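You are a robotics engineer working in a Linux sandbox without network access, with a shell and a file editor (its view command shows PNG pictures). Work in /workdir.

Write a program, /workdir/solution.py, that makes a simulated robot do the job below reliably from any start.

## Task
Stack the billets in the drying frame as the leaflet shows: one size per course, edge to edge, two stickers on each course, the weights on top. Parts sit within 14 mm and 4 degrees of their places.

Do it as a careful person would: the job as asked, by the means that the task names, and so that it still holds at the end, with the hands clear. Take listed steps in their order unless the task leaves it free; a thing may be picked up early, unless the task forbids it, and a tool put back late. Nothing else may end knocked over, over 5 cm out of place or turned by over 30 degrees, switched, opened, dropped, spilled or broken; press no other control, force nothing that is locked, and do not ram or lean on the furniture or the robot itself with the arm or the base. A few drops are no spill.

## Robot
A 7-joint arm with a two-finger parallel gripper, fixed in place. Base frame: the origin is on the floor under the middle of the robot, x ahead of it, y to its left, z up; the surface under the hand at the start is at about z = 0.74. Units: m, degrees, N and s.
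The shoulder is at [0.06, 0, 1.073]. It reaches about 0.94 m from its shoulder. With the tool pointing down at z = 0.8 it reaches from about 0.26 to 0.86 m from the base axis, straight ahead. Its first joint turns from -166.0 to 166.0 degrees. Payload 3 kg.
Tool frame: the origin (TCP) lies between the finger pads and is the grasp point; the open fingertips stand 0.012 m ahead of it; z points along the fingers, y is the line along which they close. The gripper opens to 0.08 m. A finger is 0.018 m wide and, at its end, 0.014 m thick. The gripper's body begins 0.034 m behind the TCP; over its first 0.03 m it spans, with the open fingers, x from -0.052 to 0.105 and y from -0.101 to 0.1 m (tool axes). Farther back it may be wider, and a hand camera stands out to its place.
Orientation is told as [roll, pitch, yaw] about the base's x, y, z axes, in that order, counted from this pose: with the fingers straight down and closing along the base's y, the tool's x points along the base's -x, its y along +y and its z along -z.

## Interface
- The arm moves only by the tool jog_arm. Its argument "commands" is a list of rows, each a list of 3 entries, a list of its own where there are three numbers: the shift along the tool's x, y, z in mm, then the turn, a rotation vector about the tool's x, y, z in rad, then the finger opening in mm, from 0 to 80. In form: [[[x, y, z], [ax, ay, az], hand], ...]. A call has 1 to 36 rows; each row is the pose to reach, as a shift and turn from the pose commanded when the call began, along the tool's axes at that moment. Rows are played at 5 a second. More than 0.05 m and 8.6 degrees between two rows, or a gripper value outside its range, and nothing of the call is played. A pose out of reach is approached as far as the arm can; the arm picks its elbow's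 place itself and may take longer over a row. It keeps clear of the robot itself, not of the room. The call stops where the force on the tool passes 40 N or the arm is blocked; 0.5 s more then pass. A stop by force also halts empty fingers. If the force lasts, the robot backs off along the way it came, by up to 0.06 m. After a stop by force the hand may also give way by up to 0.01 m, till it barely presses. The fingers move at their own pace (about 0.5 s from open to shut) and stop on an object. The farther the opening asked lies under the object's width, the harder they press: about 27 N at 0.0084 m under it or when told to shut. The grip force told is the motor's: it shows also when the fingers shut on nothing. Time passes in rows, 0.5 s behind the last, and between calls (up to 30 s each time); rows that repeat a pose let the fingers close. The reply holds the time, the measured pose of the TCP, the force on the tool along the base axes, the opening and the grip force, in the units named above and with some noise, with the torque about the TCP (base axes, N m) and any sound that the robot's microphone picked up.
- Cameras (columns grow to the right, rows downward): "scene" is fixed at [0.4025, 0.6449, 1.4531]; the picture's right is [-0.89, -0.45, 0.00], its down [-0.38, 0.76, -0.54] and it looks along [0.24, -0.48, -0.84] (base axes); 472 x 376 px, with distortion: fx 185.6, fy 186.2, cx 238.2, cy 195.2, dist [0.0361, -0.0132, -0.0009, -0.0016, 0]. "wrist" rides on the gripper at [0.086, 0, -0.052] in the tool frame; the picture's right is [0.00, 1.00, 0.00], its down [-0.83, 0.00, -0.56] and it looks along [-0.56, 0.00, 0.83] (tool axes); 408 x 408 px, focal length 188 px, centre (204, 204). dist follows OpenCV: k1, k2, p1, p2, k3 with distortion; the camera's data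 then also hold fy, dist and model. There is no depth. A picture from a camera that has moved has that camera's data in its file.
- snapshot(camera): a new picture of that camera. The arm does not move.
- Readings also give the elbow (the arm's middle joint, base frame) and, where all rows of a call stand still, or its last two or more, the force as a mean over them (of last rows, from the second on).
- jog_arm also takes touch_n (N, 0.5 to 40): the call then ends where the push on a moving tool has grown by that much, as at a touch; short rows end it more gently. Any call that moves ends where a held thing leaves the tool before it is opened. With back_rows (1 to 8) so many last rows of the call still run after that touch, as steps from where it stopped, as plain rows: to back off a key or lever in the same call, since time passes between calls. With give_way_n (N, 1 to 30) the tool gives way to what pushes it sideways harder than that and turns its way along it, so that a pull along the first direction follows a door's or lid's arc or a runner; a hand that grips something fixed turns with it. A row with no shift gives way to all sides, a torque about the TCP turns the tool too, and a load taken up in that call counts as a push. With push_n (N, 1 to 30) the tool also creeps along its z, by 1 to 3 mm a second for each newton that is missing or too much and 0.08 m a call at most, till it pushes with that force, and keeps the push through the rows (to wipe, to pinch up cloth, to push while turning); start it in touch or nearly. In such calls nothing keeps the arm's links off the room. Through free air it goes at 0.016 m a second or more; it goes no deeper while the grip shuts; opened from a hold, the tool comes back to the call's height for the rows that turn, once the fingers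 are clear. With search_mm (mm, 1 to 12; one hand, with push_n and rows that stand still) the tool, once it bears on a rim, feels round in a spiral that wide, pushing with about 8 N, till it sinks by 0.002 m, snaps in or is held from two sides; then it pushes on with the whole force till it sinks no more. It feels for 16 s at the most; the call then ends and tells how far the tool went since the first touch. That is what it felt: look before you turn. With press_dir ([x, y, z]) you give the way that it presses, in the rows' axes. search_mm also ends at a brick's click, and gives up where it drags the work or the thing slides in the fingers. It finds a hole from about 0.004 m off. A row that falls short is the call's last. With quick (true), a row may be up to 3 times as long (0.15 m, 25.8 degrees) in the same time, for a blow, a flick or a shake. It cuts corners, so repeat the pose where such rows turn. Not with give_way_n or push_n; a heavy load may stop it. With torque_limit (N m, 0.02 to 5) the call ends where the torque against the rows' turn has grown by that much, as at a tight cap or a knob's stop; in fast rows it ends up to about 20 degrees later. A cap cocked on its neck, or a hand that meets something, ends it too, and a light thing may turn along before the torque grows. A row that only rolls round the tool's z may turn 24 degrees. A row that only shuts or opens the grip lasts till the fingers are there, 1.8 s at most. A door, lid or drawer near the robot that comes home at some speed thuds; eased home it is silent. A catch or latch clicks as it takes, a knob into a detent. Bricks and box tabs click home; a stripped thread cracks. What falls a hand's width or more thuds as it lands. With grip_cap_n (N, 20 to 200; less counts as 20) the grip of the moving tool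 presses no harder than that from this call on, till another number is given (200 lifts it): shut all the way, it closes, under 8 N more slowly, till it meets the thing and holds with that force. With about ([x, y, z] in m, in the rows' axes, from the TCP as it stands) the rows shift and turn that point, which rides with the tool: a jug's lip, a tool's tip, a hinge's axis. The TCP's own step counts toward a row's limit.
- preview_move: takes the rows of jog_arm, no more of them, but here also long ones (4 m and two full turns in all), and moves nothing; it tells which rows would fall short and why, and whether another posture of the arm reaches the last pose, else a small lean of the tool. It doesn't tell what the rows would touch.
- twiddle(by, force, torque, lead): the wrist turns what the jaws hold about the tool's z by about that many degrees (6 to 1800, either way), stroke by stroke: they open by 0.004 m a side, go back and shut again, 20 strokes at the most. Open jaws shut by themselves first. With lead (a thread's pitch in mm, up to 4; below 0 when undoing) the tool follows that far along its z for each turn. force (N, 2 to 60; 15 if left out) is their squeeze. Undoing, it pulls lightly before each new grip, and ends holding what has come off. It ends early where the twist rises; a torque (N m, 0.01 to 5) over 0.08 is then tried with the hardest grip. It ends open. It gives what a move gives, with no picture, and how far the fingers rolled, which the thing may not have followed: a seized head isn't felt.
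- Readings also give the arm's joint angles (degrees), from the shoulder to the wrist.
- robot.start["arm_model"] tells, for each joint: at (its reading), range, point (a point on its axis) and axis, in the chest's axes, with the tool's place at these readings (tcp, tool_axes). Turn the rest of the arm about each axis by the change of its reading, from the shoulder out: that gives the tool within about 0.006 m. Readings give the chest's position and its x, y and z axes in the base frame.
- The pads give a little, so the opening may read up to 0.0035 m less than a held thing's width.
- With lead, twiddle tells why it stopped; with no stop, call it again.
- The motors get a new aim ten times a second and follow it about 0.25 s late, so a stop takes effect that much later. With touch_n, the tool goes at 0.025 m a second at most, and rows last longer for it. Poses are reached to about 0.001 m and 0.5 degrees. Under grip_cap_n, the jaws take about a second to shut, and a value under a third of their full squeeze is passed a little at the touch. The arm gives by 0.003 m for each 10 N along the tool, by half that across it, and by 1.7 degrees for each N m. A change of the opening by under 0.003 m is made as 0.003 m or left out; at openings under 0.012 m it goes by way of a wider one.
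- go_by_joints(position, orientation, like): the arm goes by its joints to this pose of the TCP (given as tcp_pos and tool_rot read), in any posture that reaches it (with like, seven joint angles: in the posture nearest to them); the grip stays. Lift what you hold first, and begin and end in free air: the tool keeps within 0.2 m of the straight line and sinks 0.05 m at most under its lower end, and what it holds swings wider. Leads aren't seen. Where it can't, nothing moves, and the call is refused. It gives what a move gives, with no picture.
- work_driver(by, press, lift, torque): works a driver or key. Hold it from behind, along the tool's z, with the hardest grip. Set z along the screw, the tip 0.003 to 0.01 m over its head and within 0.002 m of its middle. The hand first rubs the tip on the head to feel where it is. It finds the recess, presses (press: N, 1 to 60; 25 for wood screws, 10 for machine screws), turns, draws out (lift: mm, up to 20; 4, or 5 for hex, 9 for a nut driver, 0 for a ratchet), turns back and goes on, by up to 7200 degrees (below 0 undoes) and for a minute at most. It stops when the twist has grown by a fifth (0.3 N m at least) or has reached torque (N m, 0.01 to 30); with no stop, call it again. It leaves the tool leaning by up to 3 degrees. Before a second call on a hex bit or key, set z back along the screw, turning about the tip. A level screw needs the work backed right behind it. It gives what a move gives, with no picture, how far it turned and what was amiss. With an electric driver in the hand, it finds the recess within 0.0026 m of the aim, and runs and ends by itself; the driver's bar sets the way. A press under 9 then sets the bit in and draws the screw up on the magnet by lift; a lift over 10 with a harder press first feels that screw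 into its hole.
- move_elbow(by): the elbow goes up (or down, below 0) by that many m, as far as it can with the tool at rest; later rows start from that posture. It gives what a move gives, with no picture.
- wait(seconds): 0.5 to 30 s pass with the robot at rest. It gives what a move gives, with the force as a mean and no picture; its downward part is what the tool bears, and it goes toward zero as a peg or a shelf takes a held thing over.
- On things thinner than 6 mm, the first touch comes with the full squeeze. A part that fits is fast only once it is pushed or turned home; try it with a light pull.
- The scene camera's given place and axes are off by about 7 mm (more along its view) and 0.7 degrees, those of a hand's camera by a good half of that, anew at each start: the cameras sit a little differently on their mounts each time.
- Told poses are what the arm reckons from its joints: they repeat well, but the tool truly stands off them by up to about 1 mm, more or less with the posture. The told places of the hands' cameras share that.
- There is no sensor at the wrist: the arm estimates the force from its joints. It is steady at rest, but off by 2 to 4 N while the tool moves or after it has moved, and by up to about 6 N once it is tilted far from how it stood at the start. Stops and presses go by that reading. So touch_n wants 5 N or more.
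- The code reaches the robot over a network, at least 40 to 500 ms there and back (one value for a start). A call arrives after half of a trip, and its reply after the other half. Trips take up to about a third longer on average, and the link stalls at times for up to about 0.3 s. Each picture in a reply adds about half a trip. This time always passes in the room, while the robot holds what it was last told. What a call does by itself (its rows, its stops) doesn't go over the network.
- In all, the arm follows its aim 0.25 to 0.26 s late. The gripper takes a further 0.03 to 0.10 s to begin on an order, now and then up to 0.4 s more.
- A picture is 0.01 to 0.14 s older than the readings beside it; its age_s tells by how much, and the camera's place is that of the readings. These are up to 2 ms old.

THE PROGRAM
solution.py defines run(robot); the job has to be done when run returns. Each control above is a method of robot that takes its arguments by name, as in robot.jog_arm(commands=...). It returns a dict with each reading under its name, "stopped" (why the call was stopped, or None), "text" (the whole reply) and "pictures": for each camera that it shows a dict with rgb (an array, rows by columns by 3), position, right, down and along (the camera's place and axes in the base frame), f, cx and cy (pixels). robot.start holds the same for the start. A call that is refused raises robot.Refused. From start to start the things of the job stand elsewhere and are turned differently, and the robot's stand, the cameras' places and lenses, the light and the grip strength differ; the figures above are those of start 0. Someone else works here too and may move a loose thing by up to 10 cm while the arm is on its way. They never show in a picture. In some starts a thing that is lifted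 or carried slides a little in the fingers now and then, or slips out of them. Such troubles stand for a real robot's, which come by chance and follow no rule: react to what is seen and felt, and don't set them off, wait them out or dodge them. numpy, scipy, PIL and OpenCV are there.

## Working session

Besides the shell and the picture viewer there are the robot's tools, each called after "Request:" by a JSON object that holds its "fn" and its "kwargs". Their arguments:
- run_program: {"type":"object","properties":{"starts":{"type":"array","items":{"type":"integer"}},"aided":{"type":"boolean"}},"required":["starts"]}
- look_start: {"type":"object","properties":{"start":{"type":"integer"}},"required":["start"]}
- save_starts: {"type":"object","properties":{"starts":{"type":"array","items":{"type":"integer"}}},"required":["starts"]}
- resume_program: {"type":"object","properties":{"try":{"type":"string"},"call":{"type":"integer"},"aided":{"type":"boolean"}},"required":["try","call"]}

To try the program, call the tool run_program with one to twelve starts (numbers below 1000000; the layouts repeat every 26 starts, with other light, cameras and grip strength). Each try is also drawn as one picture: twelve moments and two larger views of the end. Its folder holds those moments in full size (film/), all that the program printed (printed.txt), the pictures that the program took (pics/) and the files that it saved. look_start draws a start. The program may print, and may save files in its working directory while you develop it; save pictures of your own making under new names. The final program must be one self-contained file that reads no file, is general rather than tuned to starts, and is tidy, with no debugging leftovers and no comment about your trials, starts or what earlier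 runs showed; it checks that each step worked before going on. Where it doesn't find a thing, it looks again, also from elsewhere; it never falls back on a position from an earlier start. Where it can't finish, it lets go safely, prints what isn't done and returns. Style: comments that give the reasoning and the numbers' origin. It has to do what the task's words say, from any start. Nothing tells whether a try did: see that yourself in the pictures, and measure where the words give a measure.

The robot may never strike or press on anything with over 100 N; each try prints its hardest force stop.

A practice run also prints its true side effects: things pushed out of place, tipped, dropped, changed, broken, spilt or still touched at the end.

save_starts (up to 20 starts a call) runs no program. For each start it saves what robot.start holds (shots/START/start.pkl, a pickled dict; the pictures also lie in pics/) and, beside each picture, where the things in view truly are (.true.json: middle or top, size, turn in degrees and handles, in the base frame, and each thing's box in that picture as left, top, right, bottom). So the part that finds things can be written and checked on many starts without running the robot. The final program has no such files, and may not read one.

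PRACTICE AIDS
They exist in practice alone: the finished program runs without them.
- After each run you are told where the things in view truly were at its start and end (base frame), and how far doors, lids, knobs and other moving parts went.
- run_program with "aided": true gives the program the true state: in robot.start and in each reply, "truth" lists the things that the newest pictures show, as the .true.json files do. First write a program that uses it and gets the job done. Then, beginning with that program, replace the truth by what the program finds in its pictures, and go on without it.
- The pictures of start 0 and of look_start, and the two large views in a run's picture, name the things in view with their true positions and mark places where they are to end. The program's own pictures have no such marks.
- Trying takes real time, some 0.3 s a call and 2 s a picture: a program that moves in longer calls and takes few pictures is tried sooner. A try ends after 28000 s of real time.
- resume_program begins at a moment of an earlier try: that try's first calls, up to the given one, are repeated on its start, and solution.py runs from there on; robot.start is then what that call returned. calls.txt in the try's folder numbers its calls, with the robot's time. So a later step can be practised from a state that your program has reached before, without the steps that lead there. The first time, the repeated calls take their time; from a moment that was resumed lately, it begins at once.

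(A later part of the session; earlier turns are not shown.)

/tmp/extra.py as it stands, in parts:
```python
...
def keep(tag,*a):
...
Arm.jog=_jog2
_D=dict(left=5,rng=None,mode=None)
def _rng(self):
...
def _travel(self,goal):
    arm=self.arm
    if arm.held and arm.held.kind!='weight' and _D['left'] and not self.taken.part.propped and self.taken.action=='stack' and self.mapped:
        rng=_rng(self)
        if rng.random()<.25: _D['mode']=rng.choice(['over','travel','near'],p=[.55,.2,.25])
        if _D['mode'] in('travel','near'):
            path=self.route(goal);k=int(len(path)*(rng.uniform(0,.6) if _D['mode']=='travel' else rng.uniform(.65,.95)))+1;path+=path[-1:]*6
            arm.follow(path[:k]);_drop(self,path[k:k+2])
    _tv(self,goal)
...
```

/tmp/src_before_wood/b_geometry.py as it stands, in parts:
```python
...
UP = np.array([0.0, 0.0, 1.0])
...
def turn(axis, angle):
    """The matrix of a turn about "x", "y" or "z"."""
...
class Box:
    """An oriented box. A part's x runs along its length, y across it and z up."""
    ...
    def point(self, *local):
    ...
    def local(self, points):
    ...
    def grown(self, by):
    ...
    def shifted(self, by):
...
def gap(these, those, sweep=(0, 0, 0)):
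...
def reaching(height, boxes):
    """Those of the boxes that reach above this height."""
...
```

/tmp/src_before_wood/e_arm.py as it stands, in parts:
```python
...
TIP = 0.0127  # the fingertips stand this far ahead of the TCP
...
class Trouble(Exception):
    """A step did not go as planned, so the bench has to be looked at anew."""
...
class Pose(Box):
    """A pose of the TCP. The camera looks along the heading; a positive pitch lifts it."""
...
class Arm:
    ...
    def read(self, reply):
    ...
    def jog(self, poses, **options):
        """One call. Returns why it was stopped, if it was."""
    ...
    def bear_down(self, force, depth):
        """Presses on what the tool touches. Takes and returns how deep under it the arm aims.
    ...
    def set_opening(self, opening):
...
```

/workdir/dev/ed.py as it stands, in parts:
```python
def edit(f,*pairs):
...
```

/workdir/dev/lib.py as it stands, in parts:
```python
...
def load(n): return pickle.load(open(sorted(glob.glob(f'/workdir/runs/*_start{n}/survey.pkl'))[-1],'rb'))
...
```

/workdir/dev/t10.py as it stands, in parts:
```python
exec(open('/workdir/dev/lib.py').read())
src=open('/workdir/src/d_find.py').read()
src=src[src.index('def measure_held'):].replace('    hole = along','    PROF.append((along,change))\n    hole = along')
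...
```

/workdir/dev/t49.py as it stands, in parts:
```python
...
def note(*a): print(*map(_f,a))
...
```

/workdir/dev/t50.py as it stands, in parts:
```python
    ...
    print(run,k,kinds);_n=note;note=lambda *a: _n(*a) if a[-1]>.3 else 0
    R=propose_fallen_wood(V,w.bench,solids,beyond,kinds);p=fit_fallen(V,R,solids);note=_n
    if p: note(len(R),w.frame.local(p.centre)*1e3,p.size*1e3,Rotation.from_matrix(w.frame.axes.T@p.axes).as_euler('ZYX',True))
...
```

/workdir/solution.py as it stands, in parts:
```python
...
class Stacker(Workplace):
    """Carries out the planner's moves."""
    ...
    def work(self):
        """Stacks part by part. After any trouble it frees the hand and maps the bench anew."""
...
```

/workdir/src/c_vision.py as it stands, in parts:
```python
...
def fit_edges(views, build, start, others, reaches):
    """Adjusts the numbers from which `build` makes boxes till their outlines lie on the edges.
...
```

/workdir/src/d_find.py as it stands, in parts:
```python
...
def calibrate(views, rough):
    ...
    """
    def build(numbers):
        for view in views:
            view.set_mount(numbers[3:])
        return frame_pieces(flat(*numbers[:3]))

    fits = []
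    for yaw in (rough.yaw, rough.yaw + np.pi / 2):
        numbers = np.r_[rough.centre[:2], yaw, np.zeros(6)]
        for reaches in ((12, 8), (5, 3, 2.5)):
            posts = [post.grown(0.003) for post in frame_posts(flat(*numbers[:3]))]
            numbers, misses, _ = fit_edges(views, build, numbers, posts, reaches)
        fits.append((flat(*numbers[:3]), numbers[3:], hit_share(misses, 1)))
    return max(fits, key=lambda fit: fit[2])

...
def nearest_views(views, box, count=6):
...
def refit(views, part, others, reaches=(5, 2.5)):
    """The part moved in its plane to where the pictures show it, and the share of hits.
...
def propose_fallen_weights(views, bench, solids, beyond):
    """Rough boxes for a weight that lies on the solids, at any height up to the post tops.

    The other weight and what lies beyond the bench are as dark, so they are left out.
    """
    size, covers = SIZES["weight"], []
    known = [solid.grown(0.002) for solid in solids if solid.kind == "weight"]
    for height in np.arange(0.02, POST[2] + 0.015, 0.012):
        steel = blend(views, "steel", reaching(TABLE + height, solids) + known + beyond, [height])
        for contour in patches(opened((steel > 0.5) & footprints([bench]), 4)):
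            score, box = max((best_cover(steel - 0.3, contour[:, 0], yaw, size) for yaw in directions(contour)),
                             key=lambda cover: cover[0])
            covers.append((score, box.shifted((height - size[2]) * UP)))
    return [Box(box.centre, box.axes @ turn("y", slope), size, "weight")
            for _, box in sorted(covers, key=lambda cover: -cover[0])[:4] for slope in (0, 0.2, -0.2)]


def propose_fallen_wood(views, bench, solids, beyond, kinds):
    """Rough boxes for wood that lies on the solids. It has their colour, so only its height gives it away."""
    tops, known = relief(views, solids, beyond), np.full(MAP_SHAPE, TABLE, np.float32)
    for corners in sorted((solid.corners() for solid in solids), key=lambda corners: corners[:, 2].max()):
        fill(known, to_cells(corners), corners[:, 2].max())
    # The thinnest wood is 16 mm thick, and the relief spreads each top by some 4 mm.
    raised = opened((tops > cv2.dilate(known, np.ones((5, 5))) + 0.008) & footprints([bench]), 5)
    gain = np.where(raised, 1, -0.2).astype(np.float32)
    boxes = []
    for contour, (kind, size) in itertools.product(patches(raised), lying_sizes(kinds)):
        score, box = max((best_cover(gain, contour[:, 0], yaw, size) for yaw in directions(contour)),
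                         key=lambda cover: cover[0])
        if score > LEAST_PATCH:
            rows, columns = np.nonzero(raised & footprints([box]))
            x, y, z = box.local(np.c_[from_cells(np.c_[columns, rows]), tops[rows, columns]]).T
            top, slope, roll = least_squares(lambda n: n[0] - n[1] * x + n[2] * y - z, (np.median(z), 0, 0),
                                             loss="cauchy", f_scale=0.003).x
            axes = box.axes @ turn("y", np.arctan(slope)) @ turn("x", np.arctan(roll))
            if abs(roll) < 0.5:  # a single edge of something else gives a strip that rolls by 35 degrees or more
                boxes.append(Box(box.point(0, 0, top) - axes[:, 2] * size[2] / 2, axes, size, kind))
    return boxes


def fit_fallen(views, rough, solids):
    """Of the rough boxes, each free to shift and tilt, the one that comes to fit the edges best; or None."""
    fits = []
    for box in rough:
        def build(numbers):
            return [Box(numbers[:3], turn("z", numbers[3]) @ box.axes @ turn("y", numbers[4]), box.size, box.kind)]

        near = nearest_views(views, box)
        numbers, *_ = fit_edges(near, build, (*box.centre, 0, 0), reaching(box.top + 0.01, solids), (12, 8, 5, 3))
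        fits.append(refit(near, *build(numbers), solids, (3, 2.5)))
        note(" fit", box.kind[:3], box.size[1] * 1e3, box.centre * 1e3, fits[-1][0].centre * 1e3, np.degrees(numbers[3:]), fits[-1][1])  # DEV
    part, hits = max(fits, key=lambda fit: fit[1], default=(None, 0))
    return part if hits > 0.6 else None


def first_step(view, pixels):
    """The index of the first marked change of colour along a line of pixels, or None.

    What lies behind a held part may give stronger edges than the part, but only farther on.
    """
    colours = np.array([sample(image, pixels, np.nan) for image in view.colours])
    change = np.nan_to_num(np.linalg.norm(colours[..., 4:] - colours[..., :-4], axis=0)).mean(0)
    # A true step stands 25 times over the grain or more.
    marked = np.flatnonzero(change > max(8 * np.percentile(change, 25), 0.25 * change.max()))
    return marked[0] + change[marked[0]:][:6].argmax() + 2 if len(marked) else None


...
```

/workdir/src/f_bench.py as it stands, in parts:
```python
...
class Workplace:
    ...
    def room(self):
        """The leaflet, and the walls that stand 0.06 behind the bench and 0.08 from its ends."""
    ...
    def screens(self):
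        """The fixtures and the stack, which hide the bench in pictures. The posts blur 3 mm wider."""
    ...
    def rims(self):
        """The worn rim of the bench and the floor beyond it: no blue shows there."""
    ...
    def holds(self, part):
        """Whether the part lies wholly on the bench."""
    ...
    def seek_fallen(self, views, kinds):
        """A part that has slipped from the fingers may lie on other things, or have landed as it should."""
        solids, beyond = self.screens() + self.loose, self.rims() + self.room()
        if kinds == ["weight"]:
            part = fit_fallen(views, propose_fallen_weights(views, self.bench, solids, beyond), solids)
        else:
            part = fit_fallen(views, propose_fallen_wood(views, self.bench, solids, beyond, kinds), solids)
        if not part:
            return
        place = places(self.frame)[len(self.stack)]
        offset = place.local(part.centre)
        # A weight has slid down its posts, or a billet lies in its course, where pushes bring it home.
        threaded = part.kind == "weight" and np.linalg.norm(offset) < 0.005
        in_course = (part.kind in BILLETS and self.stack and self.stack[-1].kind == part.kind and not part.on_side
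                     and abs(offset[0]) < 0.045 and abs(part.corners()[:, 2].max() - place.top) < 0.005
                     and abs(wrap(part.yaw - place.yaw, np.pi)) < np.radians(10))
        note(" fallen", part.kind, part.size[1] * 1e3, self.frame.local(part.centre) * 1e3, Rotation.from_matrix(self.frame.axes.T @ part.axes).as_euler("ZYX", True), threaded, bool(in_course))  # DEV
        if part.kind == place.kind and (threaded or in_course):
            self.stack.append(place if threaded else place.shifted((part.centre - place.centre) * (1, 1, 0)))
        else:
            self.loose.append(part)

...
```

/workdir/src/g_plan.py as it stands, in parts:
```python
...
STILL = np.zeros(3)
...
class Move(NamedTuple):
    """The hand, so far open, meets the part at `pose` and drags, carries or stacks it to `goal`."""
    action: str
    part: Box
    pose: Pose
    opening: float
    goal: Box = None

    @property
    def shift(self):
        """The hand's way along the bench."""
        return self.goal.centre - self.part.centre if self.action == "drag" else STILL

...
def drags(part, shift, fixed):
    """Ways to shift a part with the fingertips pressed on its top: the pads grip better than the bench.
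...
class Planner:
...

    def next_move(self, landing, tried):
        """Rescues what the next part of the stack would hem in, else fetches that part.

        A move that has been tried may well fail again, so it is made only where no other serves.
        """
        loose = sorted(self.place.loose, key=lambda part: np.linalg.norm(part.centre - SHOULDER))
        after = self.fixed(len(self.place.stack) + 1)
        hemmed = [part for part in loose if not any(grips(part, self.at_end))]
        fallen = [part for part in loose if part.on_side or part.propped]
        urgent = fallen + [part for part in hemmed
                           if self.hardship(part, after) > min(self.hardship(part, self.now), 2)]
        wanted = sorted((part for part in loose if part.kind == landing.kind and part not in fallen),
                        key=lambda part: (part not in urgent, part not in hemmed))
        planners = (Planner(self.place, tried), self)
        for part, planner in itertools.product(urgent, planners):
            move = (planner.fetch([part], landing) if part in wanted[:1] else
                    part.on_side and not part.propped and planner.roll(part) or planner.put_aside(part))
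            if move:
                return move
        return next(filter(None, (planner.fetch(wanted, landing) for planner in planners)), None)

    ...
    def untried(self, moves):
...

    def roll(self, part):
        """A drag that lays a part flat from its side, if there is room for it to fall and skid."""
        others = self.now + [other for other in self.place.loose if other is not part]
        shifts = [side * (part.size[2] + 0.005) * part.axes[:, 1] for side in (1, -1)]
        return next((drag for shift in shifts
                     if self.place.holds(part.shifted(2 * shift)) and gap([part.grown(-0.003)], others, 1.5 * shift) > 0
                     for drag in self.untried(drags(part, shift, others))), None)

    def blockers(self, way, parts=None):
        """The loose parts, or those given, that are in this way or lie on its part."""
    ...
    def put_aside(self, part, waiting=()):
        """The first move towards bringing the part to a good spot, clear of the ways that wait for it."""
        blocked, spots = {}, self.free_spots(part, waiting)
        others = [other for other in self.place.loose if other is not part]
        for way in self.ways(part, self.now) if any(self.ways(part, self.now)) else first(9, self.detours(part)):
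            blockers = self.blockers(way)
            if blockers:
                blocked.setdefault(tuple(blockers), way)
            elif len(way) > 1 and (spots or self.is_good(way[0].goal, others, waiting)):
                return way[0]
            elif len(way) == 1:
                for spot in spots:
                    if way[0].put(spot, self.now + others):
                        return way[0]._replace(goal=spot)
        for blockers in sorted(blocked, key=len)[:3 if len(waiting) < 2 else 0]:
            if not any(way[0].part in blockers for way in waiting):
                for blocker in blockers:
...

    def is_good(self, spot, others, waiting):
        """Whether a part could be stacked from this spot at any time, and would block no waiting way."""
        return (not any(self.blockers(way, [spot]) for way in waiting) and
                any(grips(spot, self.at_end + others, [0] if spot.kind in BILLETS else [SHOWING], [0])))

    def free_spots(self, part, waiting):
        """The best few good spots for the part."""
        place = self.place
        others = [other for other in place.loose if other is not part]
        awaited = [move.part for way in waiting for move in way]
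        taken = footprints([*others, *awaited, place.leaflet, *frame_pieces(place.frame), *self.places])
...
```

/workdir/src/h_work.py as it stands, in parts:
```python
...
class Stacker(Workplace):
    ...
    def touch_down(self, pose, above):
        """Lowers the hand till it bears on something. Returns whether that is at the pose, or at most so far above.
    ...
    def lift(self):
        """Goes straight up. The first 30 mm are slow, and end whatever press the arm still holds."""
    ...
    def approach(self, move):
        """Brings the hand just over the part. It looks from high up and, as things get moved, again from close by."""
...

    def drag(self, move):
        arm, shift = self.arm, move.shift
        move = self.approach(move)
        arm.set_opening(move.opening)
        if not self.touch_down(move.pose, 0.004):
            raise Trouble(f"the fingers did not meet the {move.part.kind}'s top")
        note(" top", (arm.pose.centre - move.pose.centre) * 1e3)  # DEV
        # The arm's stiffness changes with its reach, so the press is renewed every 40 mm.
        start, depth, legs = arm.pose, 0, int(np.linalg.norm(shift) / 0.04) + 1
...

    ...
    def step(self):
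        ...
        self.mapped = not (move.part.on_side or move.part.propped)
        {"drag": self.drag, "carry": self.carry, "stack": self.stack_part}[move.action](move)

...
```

```bash
cd /workdir && cp src/d_find.py /tmp/d_free.py && cat > /tmp/e5.py <<'E'
exec(open('/workdir/dev/ed.py').read())
edit('d_find.py',
(('''    return [Box(box.centre, box.axes @ turn("y", slope), size, "weight")''','def propose_fallen_wood'),'''
    def build(numbers):
        return [Box(numbers[:3], turn("z", numbers[3]) @ turn("y", numbers[4]), size, "weight")]

    boxes = []
    for (_, box), slope in itertools.product(sorted(covers, key=lambda cover: -cover[0])[:4], (0, 0.2, -0.2)):
        numbers, *_ = fit_edges(nearest_views(views, box), build, (*box.centre, box.yaw, slope),
                                reaching(box.top + 0.01, solids), (12, 8, 5, 3))
        boxes += build(numbers)
    return boxes


'''),
(('def fit_fallen(','def first_step('),'''def find_fallen(views, bench, solids, beyond, kinds):
    """A weight, or else wood of one of these kinds, that lies on the solids; or None."""
    if kinds == ["weight"]:
        rough, reaches = propose_fallen_weights(views, bench, solids, beyond), (3, 2.5)
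    else:
        rough, reaches = propose_fallen_wood(views, bench, solids, beyond, kinds), (8, 5, 3)
    fits = [refit(nearest_views(views, box), box, solids, reaches) for box in rough]
    for box, fit in zip(rough, fits): note(" fit", box.kind[:3], box.size[1] * 1e3, box.centre * 1e3, box.local(fit[0].centre) * 1e3, fit[1])  # DEV
    part, hits = max(fits, key=lambda fit: fit[1], default=(None, 0))
    return part if hits > 0.6 else None


'''))
edit('f_bench.py',
(('''        solids, beyond = self.screens()''','''        if not part:'''),'''        part = find_fallen(views, self.bench, self.screens() + self.loose, self.rims() + self.room(), kinds)
'''))
s=open('/workdir/dev/t50.py').read()
s=s.replace("p=fit_fallen(V,R,solids)","p=find_fallen(V,w.bench,solids,beyond,kinds)")
open('/workdir/dev/t50.py','w').write(s)
E
python /tmp/e5.py; python dev/t50.py; python - <<'E'
import pickle,glob
for r in sorted(glob.glob('/workdir/runs/047*')):
    h=open(r+'/keep.pkl','rb');n=0
    try:
        while 1: n+=pickle.load(h)[0]=='missing'
    except Exception: print(r[-8:],n)
E
```

```text
047_start0 1 ['sticker']
 fit sti 25.0 (410.6 94.1 845.2) (3.3 -1.0 -0.10) 0.74
 fit sti 16.0 (410.1 86.5 840.9) (4.1 3.6 -0.41) 0.56
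2 (-119.3 29.7 105.2) (192.0 25.0 16.0) (-79.2 0.35 -6.6)
047_start3 0 ['sticker']
 fit sti 25.0 (386.2 -17.1 789.5) (11.5 1.9 3.0) 0.42
 fit sti 25.0 (469.7 -94.8 804.9) (1.2 2.6 -0.17) 0.85
 fit sti 16.0 (469.7 -95.7 800.6) (0.40 0.01 -0.00) 0.66
 fit sti 25.0 (455.9 -91.9 805.1) (-15.1 0.18 0.11) 0.84
 fit sti 16.0 (455.8 -90.0 801.3) (-16.1 7.6 -1.00) 0.66
8 (100.4 0.74 64.9) (192.0 25.0 16.0) (91.6 0.26 3.8)
047_start9 0 ['sticker']
 fit sti 25.0 (451.5 -154.4 813.1) (-2.7 2.0 0.01) 0.53
 fit sti 16.0 (450.6 -152.8 808.8) (-3.3 -0.49 0.01) 0.77
 fit sti 25.0 (449.9 -138.3 813.5) (-6.4 -5.1 0.21) 0.34
 fit sti 16.0 (449.9 -138.2 809.1) (-7.7 -5.8 0.25) 0.38
 fit sti 25.0 (251.5 -762.1 803.8) (4.9 -15.2 3.8) 0.47
11 (-77.8 54.4 68.8) (192.0 16.0 25.0) (-102.0 -0.03 0.75)
047_start13 2 ['sticker']
 fit sti 25.0 (439.4 244.4 845.5) (5.1 1.2 -0.12) 0.92
 fit sti 16.0 (441.6 239.3 840.3) (3.5 -2.5 -0.20) 0.71
2 (99.0 2.2 105.5) (192.0 25.0 16.0) (92.0 -0.31 4.2)
047_start21 2 ['sticker']
 fit sti 25.0 (495.8 430.2 845.6) (2.9 3.1 0.08) 0.79
 fit sti 16.0 (495.4 429.1 840.9) (-22.9 -0.63 -0.25) 0.70
6 (-101.2 -2.1 105.6) (192.0 25.0 16.0) (-90.2 0.21 -1.3)
7_start0 9
_start13 10
_start21 14
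_start24 2
7_start3 8
7_start9 8
```

```bash
cd /workdir && cat > /tmp/e6.py <<'E'
exec(open('/workdir/dev/ed.py').read())
edit('d_find.py',
('''                boxes.append(Box(box.point(0, 0, top) - axes[:, 2] * size[2] / 2, axes, size, kind))
''','''                middle = box.point(0, 0, top + 0.002) - axes[:, 2] * size[2] / 2  # its sides draw a top 2 mm down
                boxes.append(Box(middle, axes, size, kind))
'''))
edit('g_plan.py',
('''    def roll(self, part):
        """A drag that lays a part flat from its side, if there is room for it to fall and skid."""
        others = self.now + [other for other in self.place.loose if other is not part]
        shifts = [side * (part.size[2] + 0.005) * part.axes[:, 1] for side in (1, -1)]
        return next((drag for shift in shifts
                     if self.place.holds(part.shifted(2 * shift)) and gap([part.grown(-0.003)], others, 1.5 * shift) > 0
                     for drag in self.untried(drags(part, shift, others))), None)
''','''    def roll(self, part, others):
        """A drag that lays a part flat from its side, if there is room for it to fall and skid."""
        near = self.now + others
        shifts = [side * (part.size[2] + 0.005) * part.axes[:, 1] for side in (1, -1)]
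        return next((drag for shift in shifts
                     if self.place.holds(part.shifted(2 * shift)) and gap([part.grown(-0.003)], near, 1.5 * shift) > 0
                     for drag in self.untried(drags(part, shift, near))), None)
'''),
('''planner.roll(part) or planner.put_aside(part))''','''planner.roll(part, self.others(part))
                    or planner.put_aside(part))'''),
('''    def next_move(self, landing, tried):''','''    def others(self, part):
        return [other for other in self.place.loose if other is not part]

    def next_move(self, landing, tried):'''),
('''        blocked, spots = {}, self.free_spots(part, waiting)
        others = [other for other in self.place.loose if other is not part]
''','''        blocked, spots, others = {}, self.free_spots(part, waiting), self.others(part)
'''),
('''        place = self.place
        others = [other for other in place.loose if other is not part]
''','''        place, others = self.place, self.others(part)
'''),
('''        return (not any(self.blockers(way, [spot]) for way in waiting) and
''','''        if spot.on_side and not self.roll(spot, others):
            return False
        return (not any(self.blockers(way, [spot]) for way in waiting) and
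'''))
E
python /tmp/e6.py; grep -n "^3 carry" runs/047_start24/log.txt | head -2 | cut -c1-60; sed -n '1,3p' runs/047_start24/calls.txt | cut -c1-150; awk '{print}' runs/047_start24/calls.txt | grep -n -E ' (8[0-9][0-9]|9[0-9][0-9])\.' | sed -n '1p;$p' | cut -c1-100
```

```text
21:3 carry squ (577 148) 0 t836 see (-0.37 -0.07) 0.06 0.92 
23:3 carry squ (464 388) 0 t963 see (-0.36 -0.26) 0.05 1.0 s
1 1.4 s jog_arm
2 4.4 s jog_arm
3 4.8 s snapshot
385:385 801.6 s jog_arm
481:481 999.3 s jog_arm
```

```bash
cd /workdir && sed -n '408,424p' runs/047_start24/calls.txt | tr '\n' ';'; cat > dev/mkresume.py <<'E'
"""mkresume.py run k stop_at [extra files]: dev build that resumes with the state of the k-th 'missing' record."""
import sys,pickle,os
run,k,stop=sys.argv[1],int(sys.argv[2]),int(sys.argv[3])
h=open(f'/workdir/runs/{run}/keep.pkl','rb');n=-1
while n<k:
    r=pickle.load(h);n+=r[0]=='missing'
t,a,W=r;L=lambda b:tuple(x.tolist() if hasattr(x,'tolist') else x for x in b[1:])
s=f'''
def _B(b): return Box(b[0],np.array(b[1]),b[2],b[3])
PATIENCE=16
_step=Stacker.step
def _step2(self):
    if len(self.stack)>={stop}: raise SystemExit
    _step(self)
Stacker.step=_step2
def run(robot):
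    w=Stacker(robot);w.frame,w.bench,w.leaflet=map(_B,{[L(b) for b in W[:3]]});w.stack=list(map(_B,{[L(b) for b in a[2]]}));w.mount=np.array({a[0][0][3].tolist()});w.settled=w.shaken=True;w.surveys=1
    try: w.work()
    except SystemExit: print('stopped early')
'''
open('/tmp/extra.py','w').write(open('/workdir/dev/devtools.py').read()+''.join(open(f).read() for f in sys.argv[4:])+s)
os.system('python /workdir/dev/build.py /tmp/extra.py')
E
python dev/mkresume.py 047_start24 1 4; tail -3 solution.py | cut -c1-100
```

```text
408 834.1 s snapshot;409 836.4 s jog_arm;410 836.6 s snapshot;411 870.1 s jog_arm;412 870.3 s snapshot;413 872.2 s jog_arm;414 875.0 s jog_arm;415 875.2 s snapshot;416 876.7 s jog_arm;417 878.5 s jog_arm;418 881.2 s jog_arm;419 882.5 s jog_arm;420 884.1 s jog_arm;421 886.2 s jog_arm;422 889.0 s jog_arm;423 891.3 s jog_arm;424 894.0 s jog_arm;    w=Stacker(robot);w.frame,w.bench,w.leaflet=map(_B,[([0.5618144313707, 0.09780607730594625, 0.74]
    try: w.work()
    except SystemExit: print('stopped early')
```

Request:
{"fn": "resume_program", "kwargs": {"try": "047_start24", "call": 410, "aided": true}}

```text
start 24: the program ran to its end; ended at 1553 s after 395 calls; force stops 0; side effects: none; picture: runs/048_start24/film.png
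truly, at the start (base frame, m): drying frame middle [0.562, 0.1, 0.83], turned -94.0 degrees; short square billet middle [0.475, 0.38, 0.755], turned -88.0 degrees; short square billet middle [0.459, 0.532, 0.755], turned -90.0 degrees; short square billet middle [0.495, -0.162, 0.755], turned -91.0 degrees; short square billet middle [0.489, -0.305, 0.755], turned -90.0 degrees; short square billet middle [0.492, -0.473, 0.755], turned -73.0 degrees; short sticker middle [0.671, 0.431, 0.748], turned 2.0 degrees; short sticker middle [0.68, -0.151, 0.748], turned -1.0 degrees; short narrow billet middle [0.499, 0.465, 0.752], turned -90.0 degrees; short narrow billet middle [0.528, 0.713, 0.752], turned -80.0 degrees; short narrow billet middle [0.472, -0.087, 0.752], turned -88.0 degrees; short narrow billet middle [0.504, -0.368, 0.752], turned -93.0 degrees; short sticker middle [0.725, 0.399, 0.748], turned -5.0 degrees; short sticker middle [0.732, -0.106, 0.748], turned 5.0 degrees; short wide billet middle [0.47, 0.302, 0.749], turned -92.0 degrees; short wide billet middle [0.543, 0.607, 0.749], turned -95.0 degrees
truly, at the end (base frame, m): drying frame middle [0.562, 0.1, 0.83], turned -94.0 degrees; short square billet middle [0.562, 0.091, 0.785], turned 86.0 degrees; short square billet middle [0.557, 0.018, 0.785], turned -94.0 degrees; short square billet middle [0.56, 0.053, 0.785], turned -94.0 degrees; short square billet middle [0.505, -0.456, 0.757], turned 90.0 degrees; short sticker middle [0.68, -0.151, 0.748], turned -1.0 degrees; short narrow billet middle [0.472, -0.087, 0.752], turned -88.0 degrees; short narrow billet middle [0.504, -0.368, 0.752], turned -93.0 degrees; short sticker middle [0.323, -0.428, 0.748], turned -180.0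 degrees; short sticker middle [0.732, -0.106, 0.748], turned 5.0 degrees; short wide billet middle [0.47, 0.302, 0.749], turned -92.0 degrees; short wide billet middle [0.457, -0.233, 0.749], turned -91.0 degrees; short sticker middle [0.813, -0.142, 0.748], turned -16.0 degrees; steel weight middle [0.717, -0.383, 0.747], turned 75.0 degrees; steel weight middle [0.793, 0.154, 0.747], turned -92.0 degrees
Looking again: the fingers did not close on the square billet
Looking again: the fingers did not close on the square billet
Looking again: the fingers did not close on the square billet
Not done. Still to be stacked: {'square billet': 2, 'sticker': 6, 'narrow billet': 4, 'wide billet': 3, 'weight': 2}
```

```bash
cd /workdir && cut -c1-330 runs/048_start24/log.txt | head -20
```

```text
 frame (-0.07 0.19) 0.02 408 0.69
survey {'square billet': 1} ()
survey {'square billet': 1} () fit squ 30.0 (822.4 321.3 718.5) (-8.9 1.1 11.7) 0 fit squ 35.0 (663.3 350.9 787.7) (14.0 2.2 4.3) 0.15 fit squ 30.0 (663.1 347.5 785.4) (12.3 -4.8 1.0) 0 fit squ 35.0 (584.2 146.7 789.7) (7.3 -3.2 0.10) 0.61 fit squ 30.0 (586.2 150.3 787.1) (9.3 1.5 -0.09) 0.87 fit squ 35.0 (510.7 146.0 789.8) (1.
3 carry squ (576 148) 0 t925 see (0.47 0.12) 0.06 0.93 see (-1.4 -0.44) -0.02 0.91 grip 30.0 23.0 down (0.05 -0.01 7.5) frame (-0.12 0.28) 0.01 408 0.87
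survey {} ()
3 stack squ (504 -463) 0 t1054 see (-1.5 2.1) -0.24 0.86 see (1.5 1.3) 0.21 0.49 grip 30.0 23.0
TROUBLE the fingers did not close on the square billet (504.8 -459.7 766.2) (-0.20 0.20 2.3) 1077.5 () frame (-0.06 0.27) 0.04 410 0.88
survey {} ()
3 drag squ (503 -460) 12 t1142 see (-0.16 0.03) 0.00 1.0 see (0.45 -0.65) -0.03 1.0 top (0.53 -0.60 -0.59) p 8.8 5.3 dragged (-0.11 0.30 -5.8) (0.20 0.10 -2.2) None frame (-0.05 0.22) 0.03 412 0.87
survey {} ((square billet (504.4 -466.7) 30.0))
3 stack squ (504 -466) 7 t1237 see (1.6 -1.6) -0.05 0.92 see (-1.6 -1.9) 0.06 0.49 grip 30.0 23.1
TROUBLE the fingers did not close on the square billet (504.7 -462.9 767.3) (1.9 -0.50 -1.0) 1262.2 () frame (-0.17 0.13) 0.05 408 0.88
survey {} ()
3 stack squ (503 -465) -7 t1328 see (-5.7 -2.3) -0.43 0.83 see (-1.6 -0.89) 0.34 0.48 grip 30.0 23.3
TROUBLE the fingers did not close on the square billet (509.3 -461.9 766.6) (-0.10 -1.3 -1.2) 1350.9 () frame (-0.04 0.28) 0.03 412 0.88
survey {} ((square billet (503.4 -462.6) 35.0))
3 drag squ (503 -462) 12 t1415 see (-0.13 -0.39) -0.12 0.92 see (0.06 -0.30) -0.04 1.0 top (0.10 -0.43 -0.39) p 8.5 5.2 dragged (-0.06 0.40 -5.7) (0.80 0.00 -1.1) None frame (0.01 0.25) 0.05 416 0.89
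survey {} ((square billet (503.6 -460.3) 35.0))
3 drag squ (503 -460) 12 t1516 see (-0.08 -0.36) -0.10 0.96 see (-0.18 -0.30) 0.00 1.0 top (-0.27 -0.06 -0.69) p 9.0 5.1 dragged (0.46 20.2 -4.8) (2.0 -0.40 -0.60) None
```

```bash
cd /workdir && cat > /tmp/e7.py <<'E'
exec(open('/workdir/dev/ed.py').read())
edit('g_plan.py',
('''and drags, carries or stacks it to `goal`."""''','''and drags, rolls, carries or stacks it to `goal`."""'''),
('''if self.action == "drag" else STILL''','''if self.action in ("drag", "roll") else STILL'''),
('''        return next((drag for shift in shifts
                     if self.place.holds(part.shifted(2 * shift)) and gap([part.grown(-0.003)], near, 1.5 * shift) > 0
                     for drag in self.untried(drags(part, shift, near))), None)
''','''        # The tips have to stand out ahead of their lowest edge, or the part's back rises into them.
        return next((drag._replace(action="roll") for shift in shifts
                     if self.place.holds(part.shifted(2 * shift)) and gap([part.grown(-0.003)], near, 1.5 * shift) > 0
                     for drag in self.untried(drags(part, shift, near))
                     if drag.pose.pitch * drag.pose.axes[:, 0] @ shift > 0), None)
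'''))
edit('h_work.py',
('''    def drag(self, move):
        arm, shift = self.arm, move.shift
        move = self.approach(move)
        arm.set_opening(move.opening)
        if not self.touch_down(move.pose, 0.004):
            raise Trouble(f"the fingers did not meet the {move.part.kind}'s top")
        note(" top", (arm.pose.centre - move.pose.centre) * 1e3)  # DEV
''','''    def touch_top(self, move):
        """Sets the fingertips on the part. Returns the move for the part as it is seen now."""
        move = self.approach(move)
        self.arm.set_opening(move.opening)
        if not self.touch_down(move.pose, 0.004):
            raise Trouble(f"the fingers did not meet the {move.part.kind}'s top")
        note(" top", (self.arm.pose.centre - move.pose.centre) * 1e3)  # DEV
        return move

    def roll(self, move):
        """The tips follow the part's edge down as it tips. A square billet's sinks 8 mm before it falls."""
        arm, shift = self.arm, move.shift
        self.touch_top(move)
        depth = arm.bear_down(9, 0)
        arm.jog([arm.pose.shifted(k * shift - 0.012 * k * k * UP) for k in np.linspace(0.1, 1, 10)], touch_n=20)
        note(" rolled", depth * 1e3, (arm.pose.centre - move.pose.centre - shift) * 1e3, arm.reply["wrist_force"], bool(arm.reply["stopped"]))  # DEV
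        self.lift()

    def drag(self, move):
        arm, shift = self.arm, move.shift
        move = self.touch_top(move)
'''),
('''        depth = arm.bear_down(9, 0)
''','''        arm.bear_down(9, 0)
'''),
('''note(" rolled", depth * 1e3, ''','''note(" rolled", '''),
('''{"drag": self.drag, "carry"''','''{"drag": self.drag, "roll": self.roll, "carry"'''))
E
python /tmp/e7.py; python - <<'E'
exec(open('/workdir/dev/lib.py').read())
# check the side on which the tip stands out
for pitch in (.2,-.2):
    h=Pose((0,0,0),0,pitch);lo=h.point(-0.009*np.sign(pitch),0,TIP);hi=h.point(0.009*np.sign(pitch),0,TIP)
    print(pitch,(hi-lo).round(4),(pitch*h.axes[:,0]).round(3))
E
sed -i 's/^PATIENCE=16/PATIENCE=24/' dev/mkresume.py; python dev/mkresume.py 047_start24 1 4
```

```text
0.2 [-0.0176  0.      0.0036] [-0.196  0.     0.04 ]
-0.2 [0.0176 0.     0.0036] [ 0.196 -0.     0.04 ]
```

Request:
{"fn": "resume_program", "kwargs": {"try": "047_start24", "call": 410, "aided": true}}

```text
start 24: the program ran to its end; ended at 1196 s after 189 calls; force stops 0; side effects: none; picture: runs/049_start24/film.png
truly, at the start (base frame, m): drying frame middle [0.562, 0.1, 0.83], turned -94.0 degrees; short square billet middle [0.475, 0.38, 0.755], turned -88.0 degrees; short square billet middle [0.459, 0.532, 0.755], turned -90.0 degrees; short square billet middle [0.495, -0.162, 0.755], turned -91.0 degrees; short square billet middle [0.489, -0.305, 0.755], turned -90.0 degrees; short square billet middle [0.492, -0.473, 0.755], turned -73.0 degrees; short sticker middle [0.671, 0.431, 0.748], turned 2.0 degrees; short sticker middle [0.68, -0.151, 0.748], turned -1.0 degrees; short narrow billet middle [0.499, 0.465, 0.752], turned -90.0 degrees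; short narrow billet middle [0.528, 0.713, 0.752], turned -80.0 degrees; short narrow billet middle [0.472, -0.087, 0.752], turned -88.0 degrees; short narrow billet middle [0.504, -0.368, 0.752], turned -93.0 degrees; short sticker middle [0.725, 0.399, 0.748], turned -5.0 degrees; short sticker middle [0.732, -0.106, 0.748], turned 5.0 degrees; short wide billet middle [0.47, 0.302, 0.749], turned -92.0 degrees; short wide billet middle [0.543, 0.607, 0.749], turned -95.0 degrees
truly, at the end (base frame, m): drying frame middle [0.562, 0.1, 0.83], turned -94.0 degrees; short square billet middle [0.562, 0.088, 0.785], turned 86.0 degrees; short square billet middle [0.459, 0.532, 0.755], turned -90.0 degrees; short square billet middle [0.557, 0.018, 0.785], turned -94.0 degrees; short square billet middle [0.56, 0.053, 0.785], turned -94.0 degrees; short square billet middle [0.567, 0.142, 0.785], turned 86.0 degrees; short sticker middle [0.671, 0.431, 0.748], turned 2.0 degrees; short sticker middle [0.68, -0.151, 0.748], turned -1.0 degrees; short narrow billet middle [0.499, 0.465, 0.752], turned -90.0 degrees; short narrow billet middle [0.528, 0.713, 0.752], turned -80.0 degrees; short narrow billet middle [0.472, -0.087, 0.752], turned -88.0 degrees; short narrow billet middle [0.504, -0.368, 0.752], turned -93.0 degrees; short sticker middle [0.323, -0.428, 0.748], turned -180.0 degrees; short sticker middle [0.732, -0.106, 0.748], turned 5.0 degrees; short wide billet middle [0.47, 0.302, 0.749], turned -92.0 degrees; short wide billet middle [0.543, 0.607, 0.749], turned -95.0 degrees
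stopped early
```

```bash
cd /workdir && cut -c1-230 runs/049_start24/log.txt | tail -n +4 | head -20
```

```text
3 carry squ (577 148) 0 t924 see (0.66 1.0) 0.06 0.93 see (-0.73 -0.63) -0.10 0.93 grip 30.0 22.9 down (-0.13 -0.64 2.2) frame (-0.06 0.25) 0.01 412 0.87
survey {} ()
3 roll squ (499 -492) 12 t1054 see (0.13 0.37) -0.00 1.0 see (0.18 0.42) -0.09 1.0 top (0.14 0.05 -0.59) rolled (0.02 0.79 -16.4) (0.50 -0.80 -0.90) False frame (-0.11 0.34) 0.02 416 0.88
survey {} ((square billet (505.3 -470.7) 30.0))
3 stack squ (505 -470) 0 t1148 see (0.05 -0.32) 0.03 1.0 see (-1.6 -0.01) 0.04 1.0 grip 34.7 22.4 T (2 2 0) 0 down (0.24 0.21 -0.20)
```

```bash
cd /workdir && python - <<'E'
s=open('dev/x_drop3.py').read()
s=s.replace("_D=dict(left=5,rng=None,mode=None)","PATIENCE=24\n_D=dict(left=3,rng=None,mode=None,at=None)")
s=s.replace("        if rng.random()<.25: _D['mode']=rng.choice(['over','travel','near'],p=[.55,.2,.25])\n","""        if _D['at'] is None: _D['at']={int(rng.choice([5,6,11,12,16,17])),int(rng.choice([13,14,15])),int(rng.integers(18))}
        if len(self.stack) in _D['at']: _D['at'].remove(len(self.stack));_D['mode']=rng.choice(['over','travel','near'],p=[.55,.15,.3])
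""")
open('dev/x_drop3.py','w').write(s)
E
cat dev/devtools.py dev/x_drop3.py > /tmp/extra.py; python dev/build.py /tmp/extra.py
```

```text
(no output)
```

Request:
{"fn": "run_program", "kwargs": {"starts": [1,5,8,14,17,22], "aided": true}}

```text
start 1: the program ran to its end; ended at 2153 s after 1103 calls; force stops 0; side effects: none; picture: runs/050_start1/film.png
truly, at the start (base frame, m): drying frame middle [0.488, 0.046, 0.83], turned -88.0 degrees; short square billet middle [0.415, 0.322, 0.755], turned -89.0 degrees; short square billet middle [0.438, 0.468, 0.755], turned -94.0 degrees; short square billet middle [0.443, -0.198, 0.755], turned -90.0 degrees; short square billet middle [0.44, -0.358, 0.755], turned -88.0 degrees; short square billet middle [0.541, -0.551, 0.755], turned -100.0 degrees; short sticker middle [0.692, 0.521, 0.748], turned -41.0 degrees; short sticker middle [0.62, -0.2, 0.748], turned -4.0 degrees; short narrow billet middle [0.428, 0.396, 0.752], turned -92.0 degrees; short narrow billet middle [0.513, 0.65, 0.752], turned 94.0 degrees; short narrow billet middle [0.443, -0.139, 0.752], turned -89.0 degrees; short narrow billet middle [0.414, -0.421, 0.752], turned -89.0 degrees; short sticker middle [0.659, 0.302, 0.748], turned -177.0 degrees; short sticker middle [0.707, -0.122, 0.748], turned 6.0 degrees; short wide billet middle [0.414, 0.238, 0.749], turned -87.0 degrees; short wide billet middle [0.426, 0.554, 0.749], turned -89.0 degrees
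truly, at the end (base frame, m): drying frame middle [0.488, 0.046, 0.83], turned -88.0 degrees; short square billet middle [0.492, 0.012, 0.785], turned 91.0 degrees; short square billet middle [0.486, 0.117, 0.785], turned -89.0 degrees; short square billet middle [0.491, 0.047, 0.785], turned -89.0 degrees; short square billet middle [0.493, -0.023, 0.785], turned -89.0 degrees; short sticker middle [0.389, 0.043, 0.882], turned -178.0 degrees; short narrow billet middle [0.488, 0.113, 0.828], turned 92.0 degrees; short narrow billet middle [0.493, 0.025, 0.828], turned -88.0 degrees; short narrow billet middle [0.492, -0.019, 0.828], turned -88.0 degrees; short narrow billet middle [0.489, 0.069, 0.828], turned -88.0 degrees; short sticker middle [0.589, 0.05, 0.848], turned -178.0 degrees; short wide billet middle [0.491, -0.012, 0.865], turned -88.0 degrees; short wide billet middle [0.49, 0.046, 0.865], turned -88.0 degrees; short wide billet middle [0.49, 0.104, 0.865], turned -88.0 degrees; short sticker middle [0.589, 0.049, 0.882], turned 2.0 degrees; short sticker middle [0.388, 0.043, 0.848], turned 2.0 degrees
Looking again: the part slipped out of the fingers
Looking again: the part slipped out of the fingers
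Looking again: the part slipped out of the fingers
Looking again: the part slipped out of the fingers
Looking again: the part slipped out of the fingers
The stack is complete.

start 5: the program ran to its end; ended at 1954 s after 1005 calls; force stops 0; side effects: none; picture: runs/050_start5/film.png
truly, at the start (base frame, m): drying frame middle [0.422, -0.238, 0.83], turned -133.0 degrees; short square billet middle [0.578, -0.037, 0.755], turned -135.0 degrees; short square billet middle [0.656, 0.093, 0.755], turned -136.0 degrees; short square billet middle [0.216, -0.404, 0.755], turned -126.0 degrees; short square billet middle [0.107, -0.528, 0.755], turned -138.0 degrees; short square billet middle [-0.02, -0.708, 0.755], turned -138.0 degrees; short sticker middle [0.728, -0.172, 0.748], turned -48.0 degrees; short sticker middle [0.314, -0.58, 0.748], turned -40.0 degrees; short narrow billet middle [0.615, 0.016, 0.752], turned -138.0 degrees; short narrow billet middle [0.776, 0.219, 0.752], turned 42.0 degrees; short narrow billet middle [0.268, -0.338, 0.752], turned -138.0 degrees; short narrow billet middle [0.034, -0.609, 0.752], turned -120.0 degrees; short sticker middle [0.924, -0.15, 0.748], turned 64.0 degrees; short sticker middle [0.383, -0.591, 0.748], turned -49.0 degrees; short wide billet middle [0.527, -0.097, 0.749], turned -135.0 degrees; short wide billet middle [0.744, 0.121, 0.749], turned -141.0 degrees
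truly, at the end (base frame, m): drying frame middle [0.422, -0.238, 0.83], turned -133.0 degrees; short square billet middle [0.378, -0.292, 0.785], turned -133.0 degrees; short sticker middle [0.496, -0.305, 0.848], turned -43.0 degrees; short narrow billet middle [0.379, -0.288, 0.828], turned -133.0 degrees; short wide billet middle [0.386, -0.284, 0.865], turned -133.0 degrees; short wide billet middle [0.424, -0.24, 0.865], turned -133.0 degrees; short wide billet middle [0.464, -0.198, 0.865], turned -133.0 degrees; short sticker middle [0.496, -0.305, 0.882], turned -43.0 degrees; steel weight middle [0.495, -0.306, 0.897], turned 47.0 degrees; steel weight middle [0.348, -0.169, 0.897], turned -133.0 degrees
Looking again: the part slipped out of the fingers
Looking again: the narrow billet lies too close to the frame for this move
Looking again: the part slipped out of the fingers
The stack is complete.

start 8: the program ran to its end; ended at 1105 s after 577 calls; force stops 0; side effects: none; picture: runs/050_start8/film.png
truly, at the start (base frame, m): drying frame middle [0.49, -0.038, 0.83], turned -89.0 degrees; short square billet middle [0.433, 0.232, 0.755], turned -88.0 degrees; short square billet middle [0.554, 0.397, 0.755], turned 89.0 degrees; short square billet middle [0.447, -0.302, 0.755], turned -89.0 degrees; short square billet middle [0.451, -0.442, 0.755], turned -91.0 degrees; short square billet middle [0.413, -0.605, 0.755], turned -88.0 degrees; short sticker middle [0.617, 0.253, 0.748], turned -9.0 degrees; short sticker middle [0.638, -0.309, 0.748], turned -1.0 degrees; short narrow billet middle [0.413, 0.299, 0.752], turned -90.0 degrees; short narrow billet middle [0.433, 0.592, 0.752], turned -90.0 degrees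; short narrow billet middle [0.412, -0.231, 0.752], turned -86.0 degrees; short narrow billet middle [0.431, -0.532, 0.752], turned -94.0 degrees; short sticker middle [0.692, 0.204, 0.748], turned -7.0 degrees; short sticker middle [0.687, -0.274, 0.748], turned 3.0 degrees; short wide billet middle [0.406, 0.153, 0.749], turned 91.0 degrees; short wide billet middle [0.42, 0.487, 0.749], turned 102.0 degrees
truly, at the end (base frame, m): drying frame middle [0.49, -0.038, 0.83], turned -89.0 degrees; short square billet middle [0.489, 0.044, 0.785], turned 91.0 degrees; short square billet middle [0.493, -0.063, 0.785], turned -89.0 degrees; short square billet middle [0.489, 0.008, 0.785], turned -89.0 degrees; short square billet middle [0.49, -0.027, 0.785], turned -89.0 degrees; short square billet middle [0.546, -0.103, 0.78], turned -90.0 degrees; short sticker middle [0.617, 0.253, 0.748], turned -9.0 degrees; short sticker middle [0.638, -0.309, 0.748], turned -1.0 degrees; short narrow billet middle [0.413, 0.299, 0.752], turned -90.0 degrees; short narrow billet middle [0.433, 0.592, 0.752], turned -90.0 degrees; short narrow billet middle [0.412, -0.231, 0.752], turned -86.0 degrees; short narrow billet middle [0.431, -0.532, 0.752], turned -94.0 degrees; short sticker middle [0.692, 0.204, 0.748], turned -7.0 degrees; short sticker middle [0.687, -0.274, 0.748], turned 3.0 degrees; short wide billet middle [0.406, 0.153, 0.749], turned 91.0 degrees; short wide billet middle [0.42, 0.487, 0.749], turned 102.0 degrees
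Looking again: the part slipped out of the fingers
Looking again: no square billet was found that the hand can get at
Looking again: no square billet was found that the hand can get at
Looking again: no square billet was found that the hand can get at
Looking again: no square billet was found that the hand can get at
Looking again: no square billet was found that the hand can get at
Not done. Still to be stacked: {'square billet': 1, 'sticker': 6, 'narrow billet': 4, 'wide billet': 3, 'weight': 2}

start 14: the program ran to its end; ended at 2101 s after 1168 calls; force stops 0; side effects: none; picture: runs/050_start14/film.png
truly, at the start (base frame, m): drying frame middle [0.583, -0.001, 0.83], turned -86.0 degrees; short square billet middle [0.532, 0.293, 0.755], turned -89.0 degrees; short square billet middle [0.511, 0.425, 0.755], turned -90.0 degrees; short square billet middle [0.517, -0.255, 0.755], turned -91.0 degrees; short square billet middle [0.525, -0.407, 0.755], turned -89.0 degrees; short square billet middle [0.542, -0.555, 0.755], turned -90.0 degrees; short sticker middle [0.737, 0.306, 0.748], turned -3.0 degrees; short sticker middle [0.74, -0.265, 0.748], turned 2.0 degrees; short narrow billet middle [0.509, 0.359, 0.752], turned -87.0 degrees; short narrow billet middle [0.568, 0.613, 0.752], turned -89.0 degrees; short narrow billet middle [0.515, -0.175, 0.752], turned -88.0 degrees; short narrow billet middle [0.545, -0.487, 0.752], turned -93.0 degrees; short sticker middle [0.792, 0.331, 0.748], turned 3.0 degrees; short sticker middle [0.791, -0.274, 0.748], turned -1.0 degrees; short wide billet middle [0.511, 0.209, 0.749], turned -92.0 degrees; short wide billet middle [0.591, 0.535, 0.749], turned -90.0 degrees
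truly, at the end (base frame, m): drying frame middle [0.583, -0.001, 0.83], turned -86.0 degrees; short square billet middle [0.583, 0.035, 0.785], turned -87.0 degrees; short square billet middle [0.585, -0.035, 0.785], turned 93.0 degrees; short square billet middle [0.579, 0.07, 0.785], turned -87.0 degrees; short square billet middle [0.584, 0.0, 0.785], turned -87.0 degrees; short square billet middle [0.589, -0.07, 0.785], turned -87.0 degrees; short sticker middle [0.484, -0.007, 0.808], turned 4.0 degrees; short sticker middle [0.683, 0.006, 0.808], turned -177.0 degrees; short narrow billet middle [0.58, 0.066, 0.828], turned 94.0 degrees; short narrow billet middle [0.588, -0.021, 0.828], turned 94.0 degrees; short narrow billet middle [0.587, -0.065, 0.828], turned -86.0 degrees; short narrow billet middle [0.582, 0.022, 0.828], turned -86.0 degrees; short sticker middle [0.683, 0.005, 0.882], turned 3.0 degrees; short sticker middle [0.683, 0.005, 0.848], turned 4.0 degrees; short wide billet middle [0.582, 0.058, 0.865], turned -86.0 degrees; short wide billet middle [0.59, -0.058, 0.865], turned -86.0 degrees
Looking again: the narrow billet lies too close to the frame for this move
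Looking again: the part slipped out of the fingers
Looking again: the part slipped out of the fingers
Looking again: the part slipped out of the fingers
Looking again: the part slipped out of the fingers
Looking again: the part slipped out of the fingers
The stack is complete.

start 17: the program ran to its end; ended at 2240 s after 1198 calls; force stops 0; side effects: none; picture: runs/050_start17/film.png
truly, at the start (base frame, m): drying frame middle [0.499, 0.094, 0.83], turned -88.0 degrees; short square billet middle [0.483, 0.373, 0.755], turned -88.0 degrees; short square billet middle [0.422, 0.519, 0.755], turned -89.0 degrees; short square billet middle [0.422, -0.16, 0.755], turned -91.0 degrees; short square billet middle [0.413, -0.291, 0.755], turned -89.0 degrees; short square billet middle [0.45, -0.473, 0.755], turned -76.0 degrees; short sticker middle [0.692, 0.587, 0.748], turned -114.0 degrees; short sticker middle [0.612, -0.18, 0.748], turned -2.0 degrees; short narrow billet middle [0.423, 0.442, 0.752], turned -88.0 degrees; short narrow billet middle [0.488, 0.706, 0.752], turned -95.0 degrees; short narrow billet middle [0.436, -0.081, 0.752], turned -87.0 degrees; short narrow billet middle [0.41, -0.375, 0.752], turned -88.0 degrees; short sticker middle [0.682, 0.332, 0.748], turned -10.0 degrees; short sticker middle [0.667, -0.184, 0.748], turned -5.0 degrees; short wide billet middle [0.473, 0.297, 0.749], turned 88.0 degrees; short wide billet middle [0.399, 0.595, 0.749], turned -93.0 degrees
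truly, at the end (base frame, m): drying frame middle [0.499, 0.094, 0.83], turned -88.0 degrees; short square billet middle [0.496, 0.129, 0.785], turned 92.0 degrees; short square billet middle [0.503, 0.059, 0.785], turned -88.0 degrees; short square billet middle [0.496, 0.164, 0.785], turned -88.0 degrees; short square billet middle [0.502, 0.024, 0.785], turned -88.0 degrees; short square billet middle [0.502, 0.094, 0.785], turned -88.0 degrees; short sticker middle [0.398, 0.091, 0.882], turned -178.0 degrees; short narrow billet middle [0.5, 0.117, 0.828], turned -88.0 degrees; short narrow billet middle [0.498, 0.073, 0.828], turned 92.0 degrees; short narrow billet middle [0.5, 0.029, 0.828], turned -88.0 degrees; short narrow billet middle [0.5, 0.161, 0.828], turned -88.0 degrees; short wide billet middle [0.501, 0.036, 0.865], turned -88.0 degrees; short wide billet middle [0.499, 0.095, 0.865], turned 92.0 degrees; short wide billet middle [0.499, 0.153, 0.865], turned 92.0 degrees; short sticker middle [0.598, 0.096, 0.882], turned -179.0 degrees; short sticker middle [0.597, 0.096, 0.848], turned -179.0 degrees
Looking again: the part slipped out of the fingers
Looking again: a fallen part was not found, and it may lie on the stack
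Looking again: the part slipped out of the fingers
Looking again: the part slipped out of the fingers
The stack is complete.

start 22: the program ran to its end; ended at 2298 s after 1126 calls; force stops 2, the hardest at 40 N; side effects: none; picture: runs/050_start22/film.png
truly, at the start (base frame, m): drying frame middle [0.39, 0.326, 0.83], turned -41.0 degrees; short square billet middle [0.18, 0.498, 0.755], turned -48.0 degrees; short square billet middle [0.055, 0.6, 0.755], turned -47.0 degrees; short square billet middle [0.541, 0.109, 0.755], turned -45.0 degrees; short square billet middle [0.68, 0.03, 0.755], turned -45.0 degrees; short square billet middle [0.873, -0.024, 0.755], turned 150.0 degrees; short sticker middle [0.336, 0.644, 0.748], turned -129.0 degrees; short sticker middle [0.612, 0.33, 0.748], turned 43.0 degrees; short narrow billet middle [0.135, 0.557, 0.752], turned -49.0 degrees; short narrow billet middle [0.011, 0.788, 0.752], turned -34.0 degrees; short narrow billet middle [0.506, 0.181, 0.752], turned -47.0 degrees; short narrow billet middle [0.776, 0.016, 0.752], turned -46.0 degrees; short sticker middle [0.414, 0.663, 0.748], turned 51.0 degrees; short sticker middle [0.743, 0.286, 0.748], turned 47.0 degrees; short wide billet middle [0.24, 0.45, 0.749], turned -43.0 degrees; short wide billet middle [0.016, 0.658, 0.749], turned -45.0 degrees
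truly, at the end (base frame, m): drying frame middle [0.39, 0.326, 0.83], turned -41.0 degrees; short square billet middle [0.337, 0.373, 0.785], turned -40.0 degrees; short square billet middle [0.444, 0.283, 0.785], turned 140.0 degrees; short sticker middle [0.325, 0.251, 0.808], turned -130.0 degrees; short narrow billet middle [0.34, 0.372, 0.828], turned -40.0 degrees; short narrow billet middle [0.409, 0.316, 0.828], turned 140.0 degrees; short narrow billet middle [0.441, 0.286, 0.828], turned -40.0 degrees; short narrow billet middle [0.374, 0.344, 0.828], turned -40.0 degrees; short sticker middle [0.456, 0.403, 0.848], turned -130.0 degrees; short wide billet middle [0.435, 0.289, 0.865], turned -41.0 degrees; short wide billet middle [0.39, 0.326, 0.865], turned -41.0 degrees; short wide billet middle [0.348, 0.367, 0.865], turned -41.0 degrees; short sticker middle [0.325, 0.251, 0.882], turned -131.0 degrees; short sticker middle [0.454, 0.403, 0.882], turned -131.0 degrees; steel weight middle [0.456, 0.402, 0.897], turned -40.0 degrees; steel weight middle [0.326, 0.25, 0.897], turned 140.0 degrees
Looking again: the part slipped out of the fingers
Looking again: the part slipped out of the fingers
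Looking again: the arm fell short
Looking again: the part slipped out of the fingers
Looking again: a weight is not where it was
The stack is complete.
```

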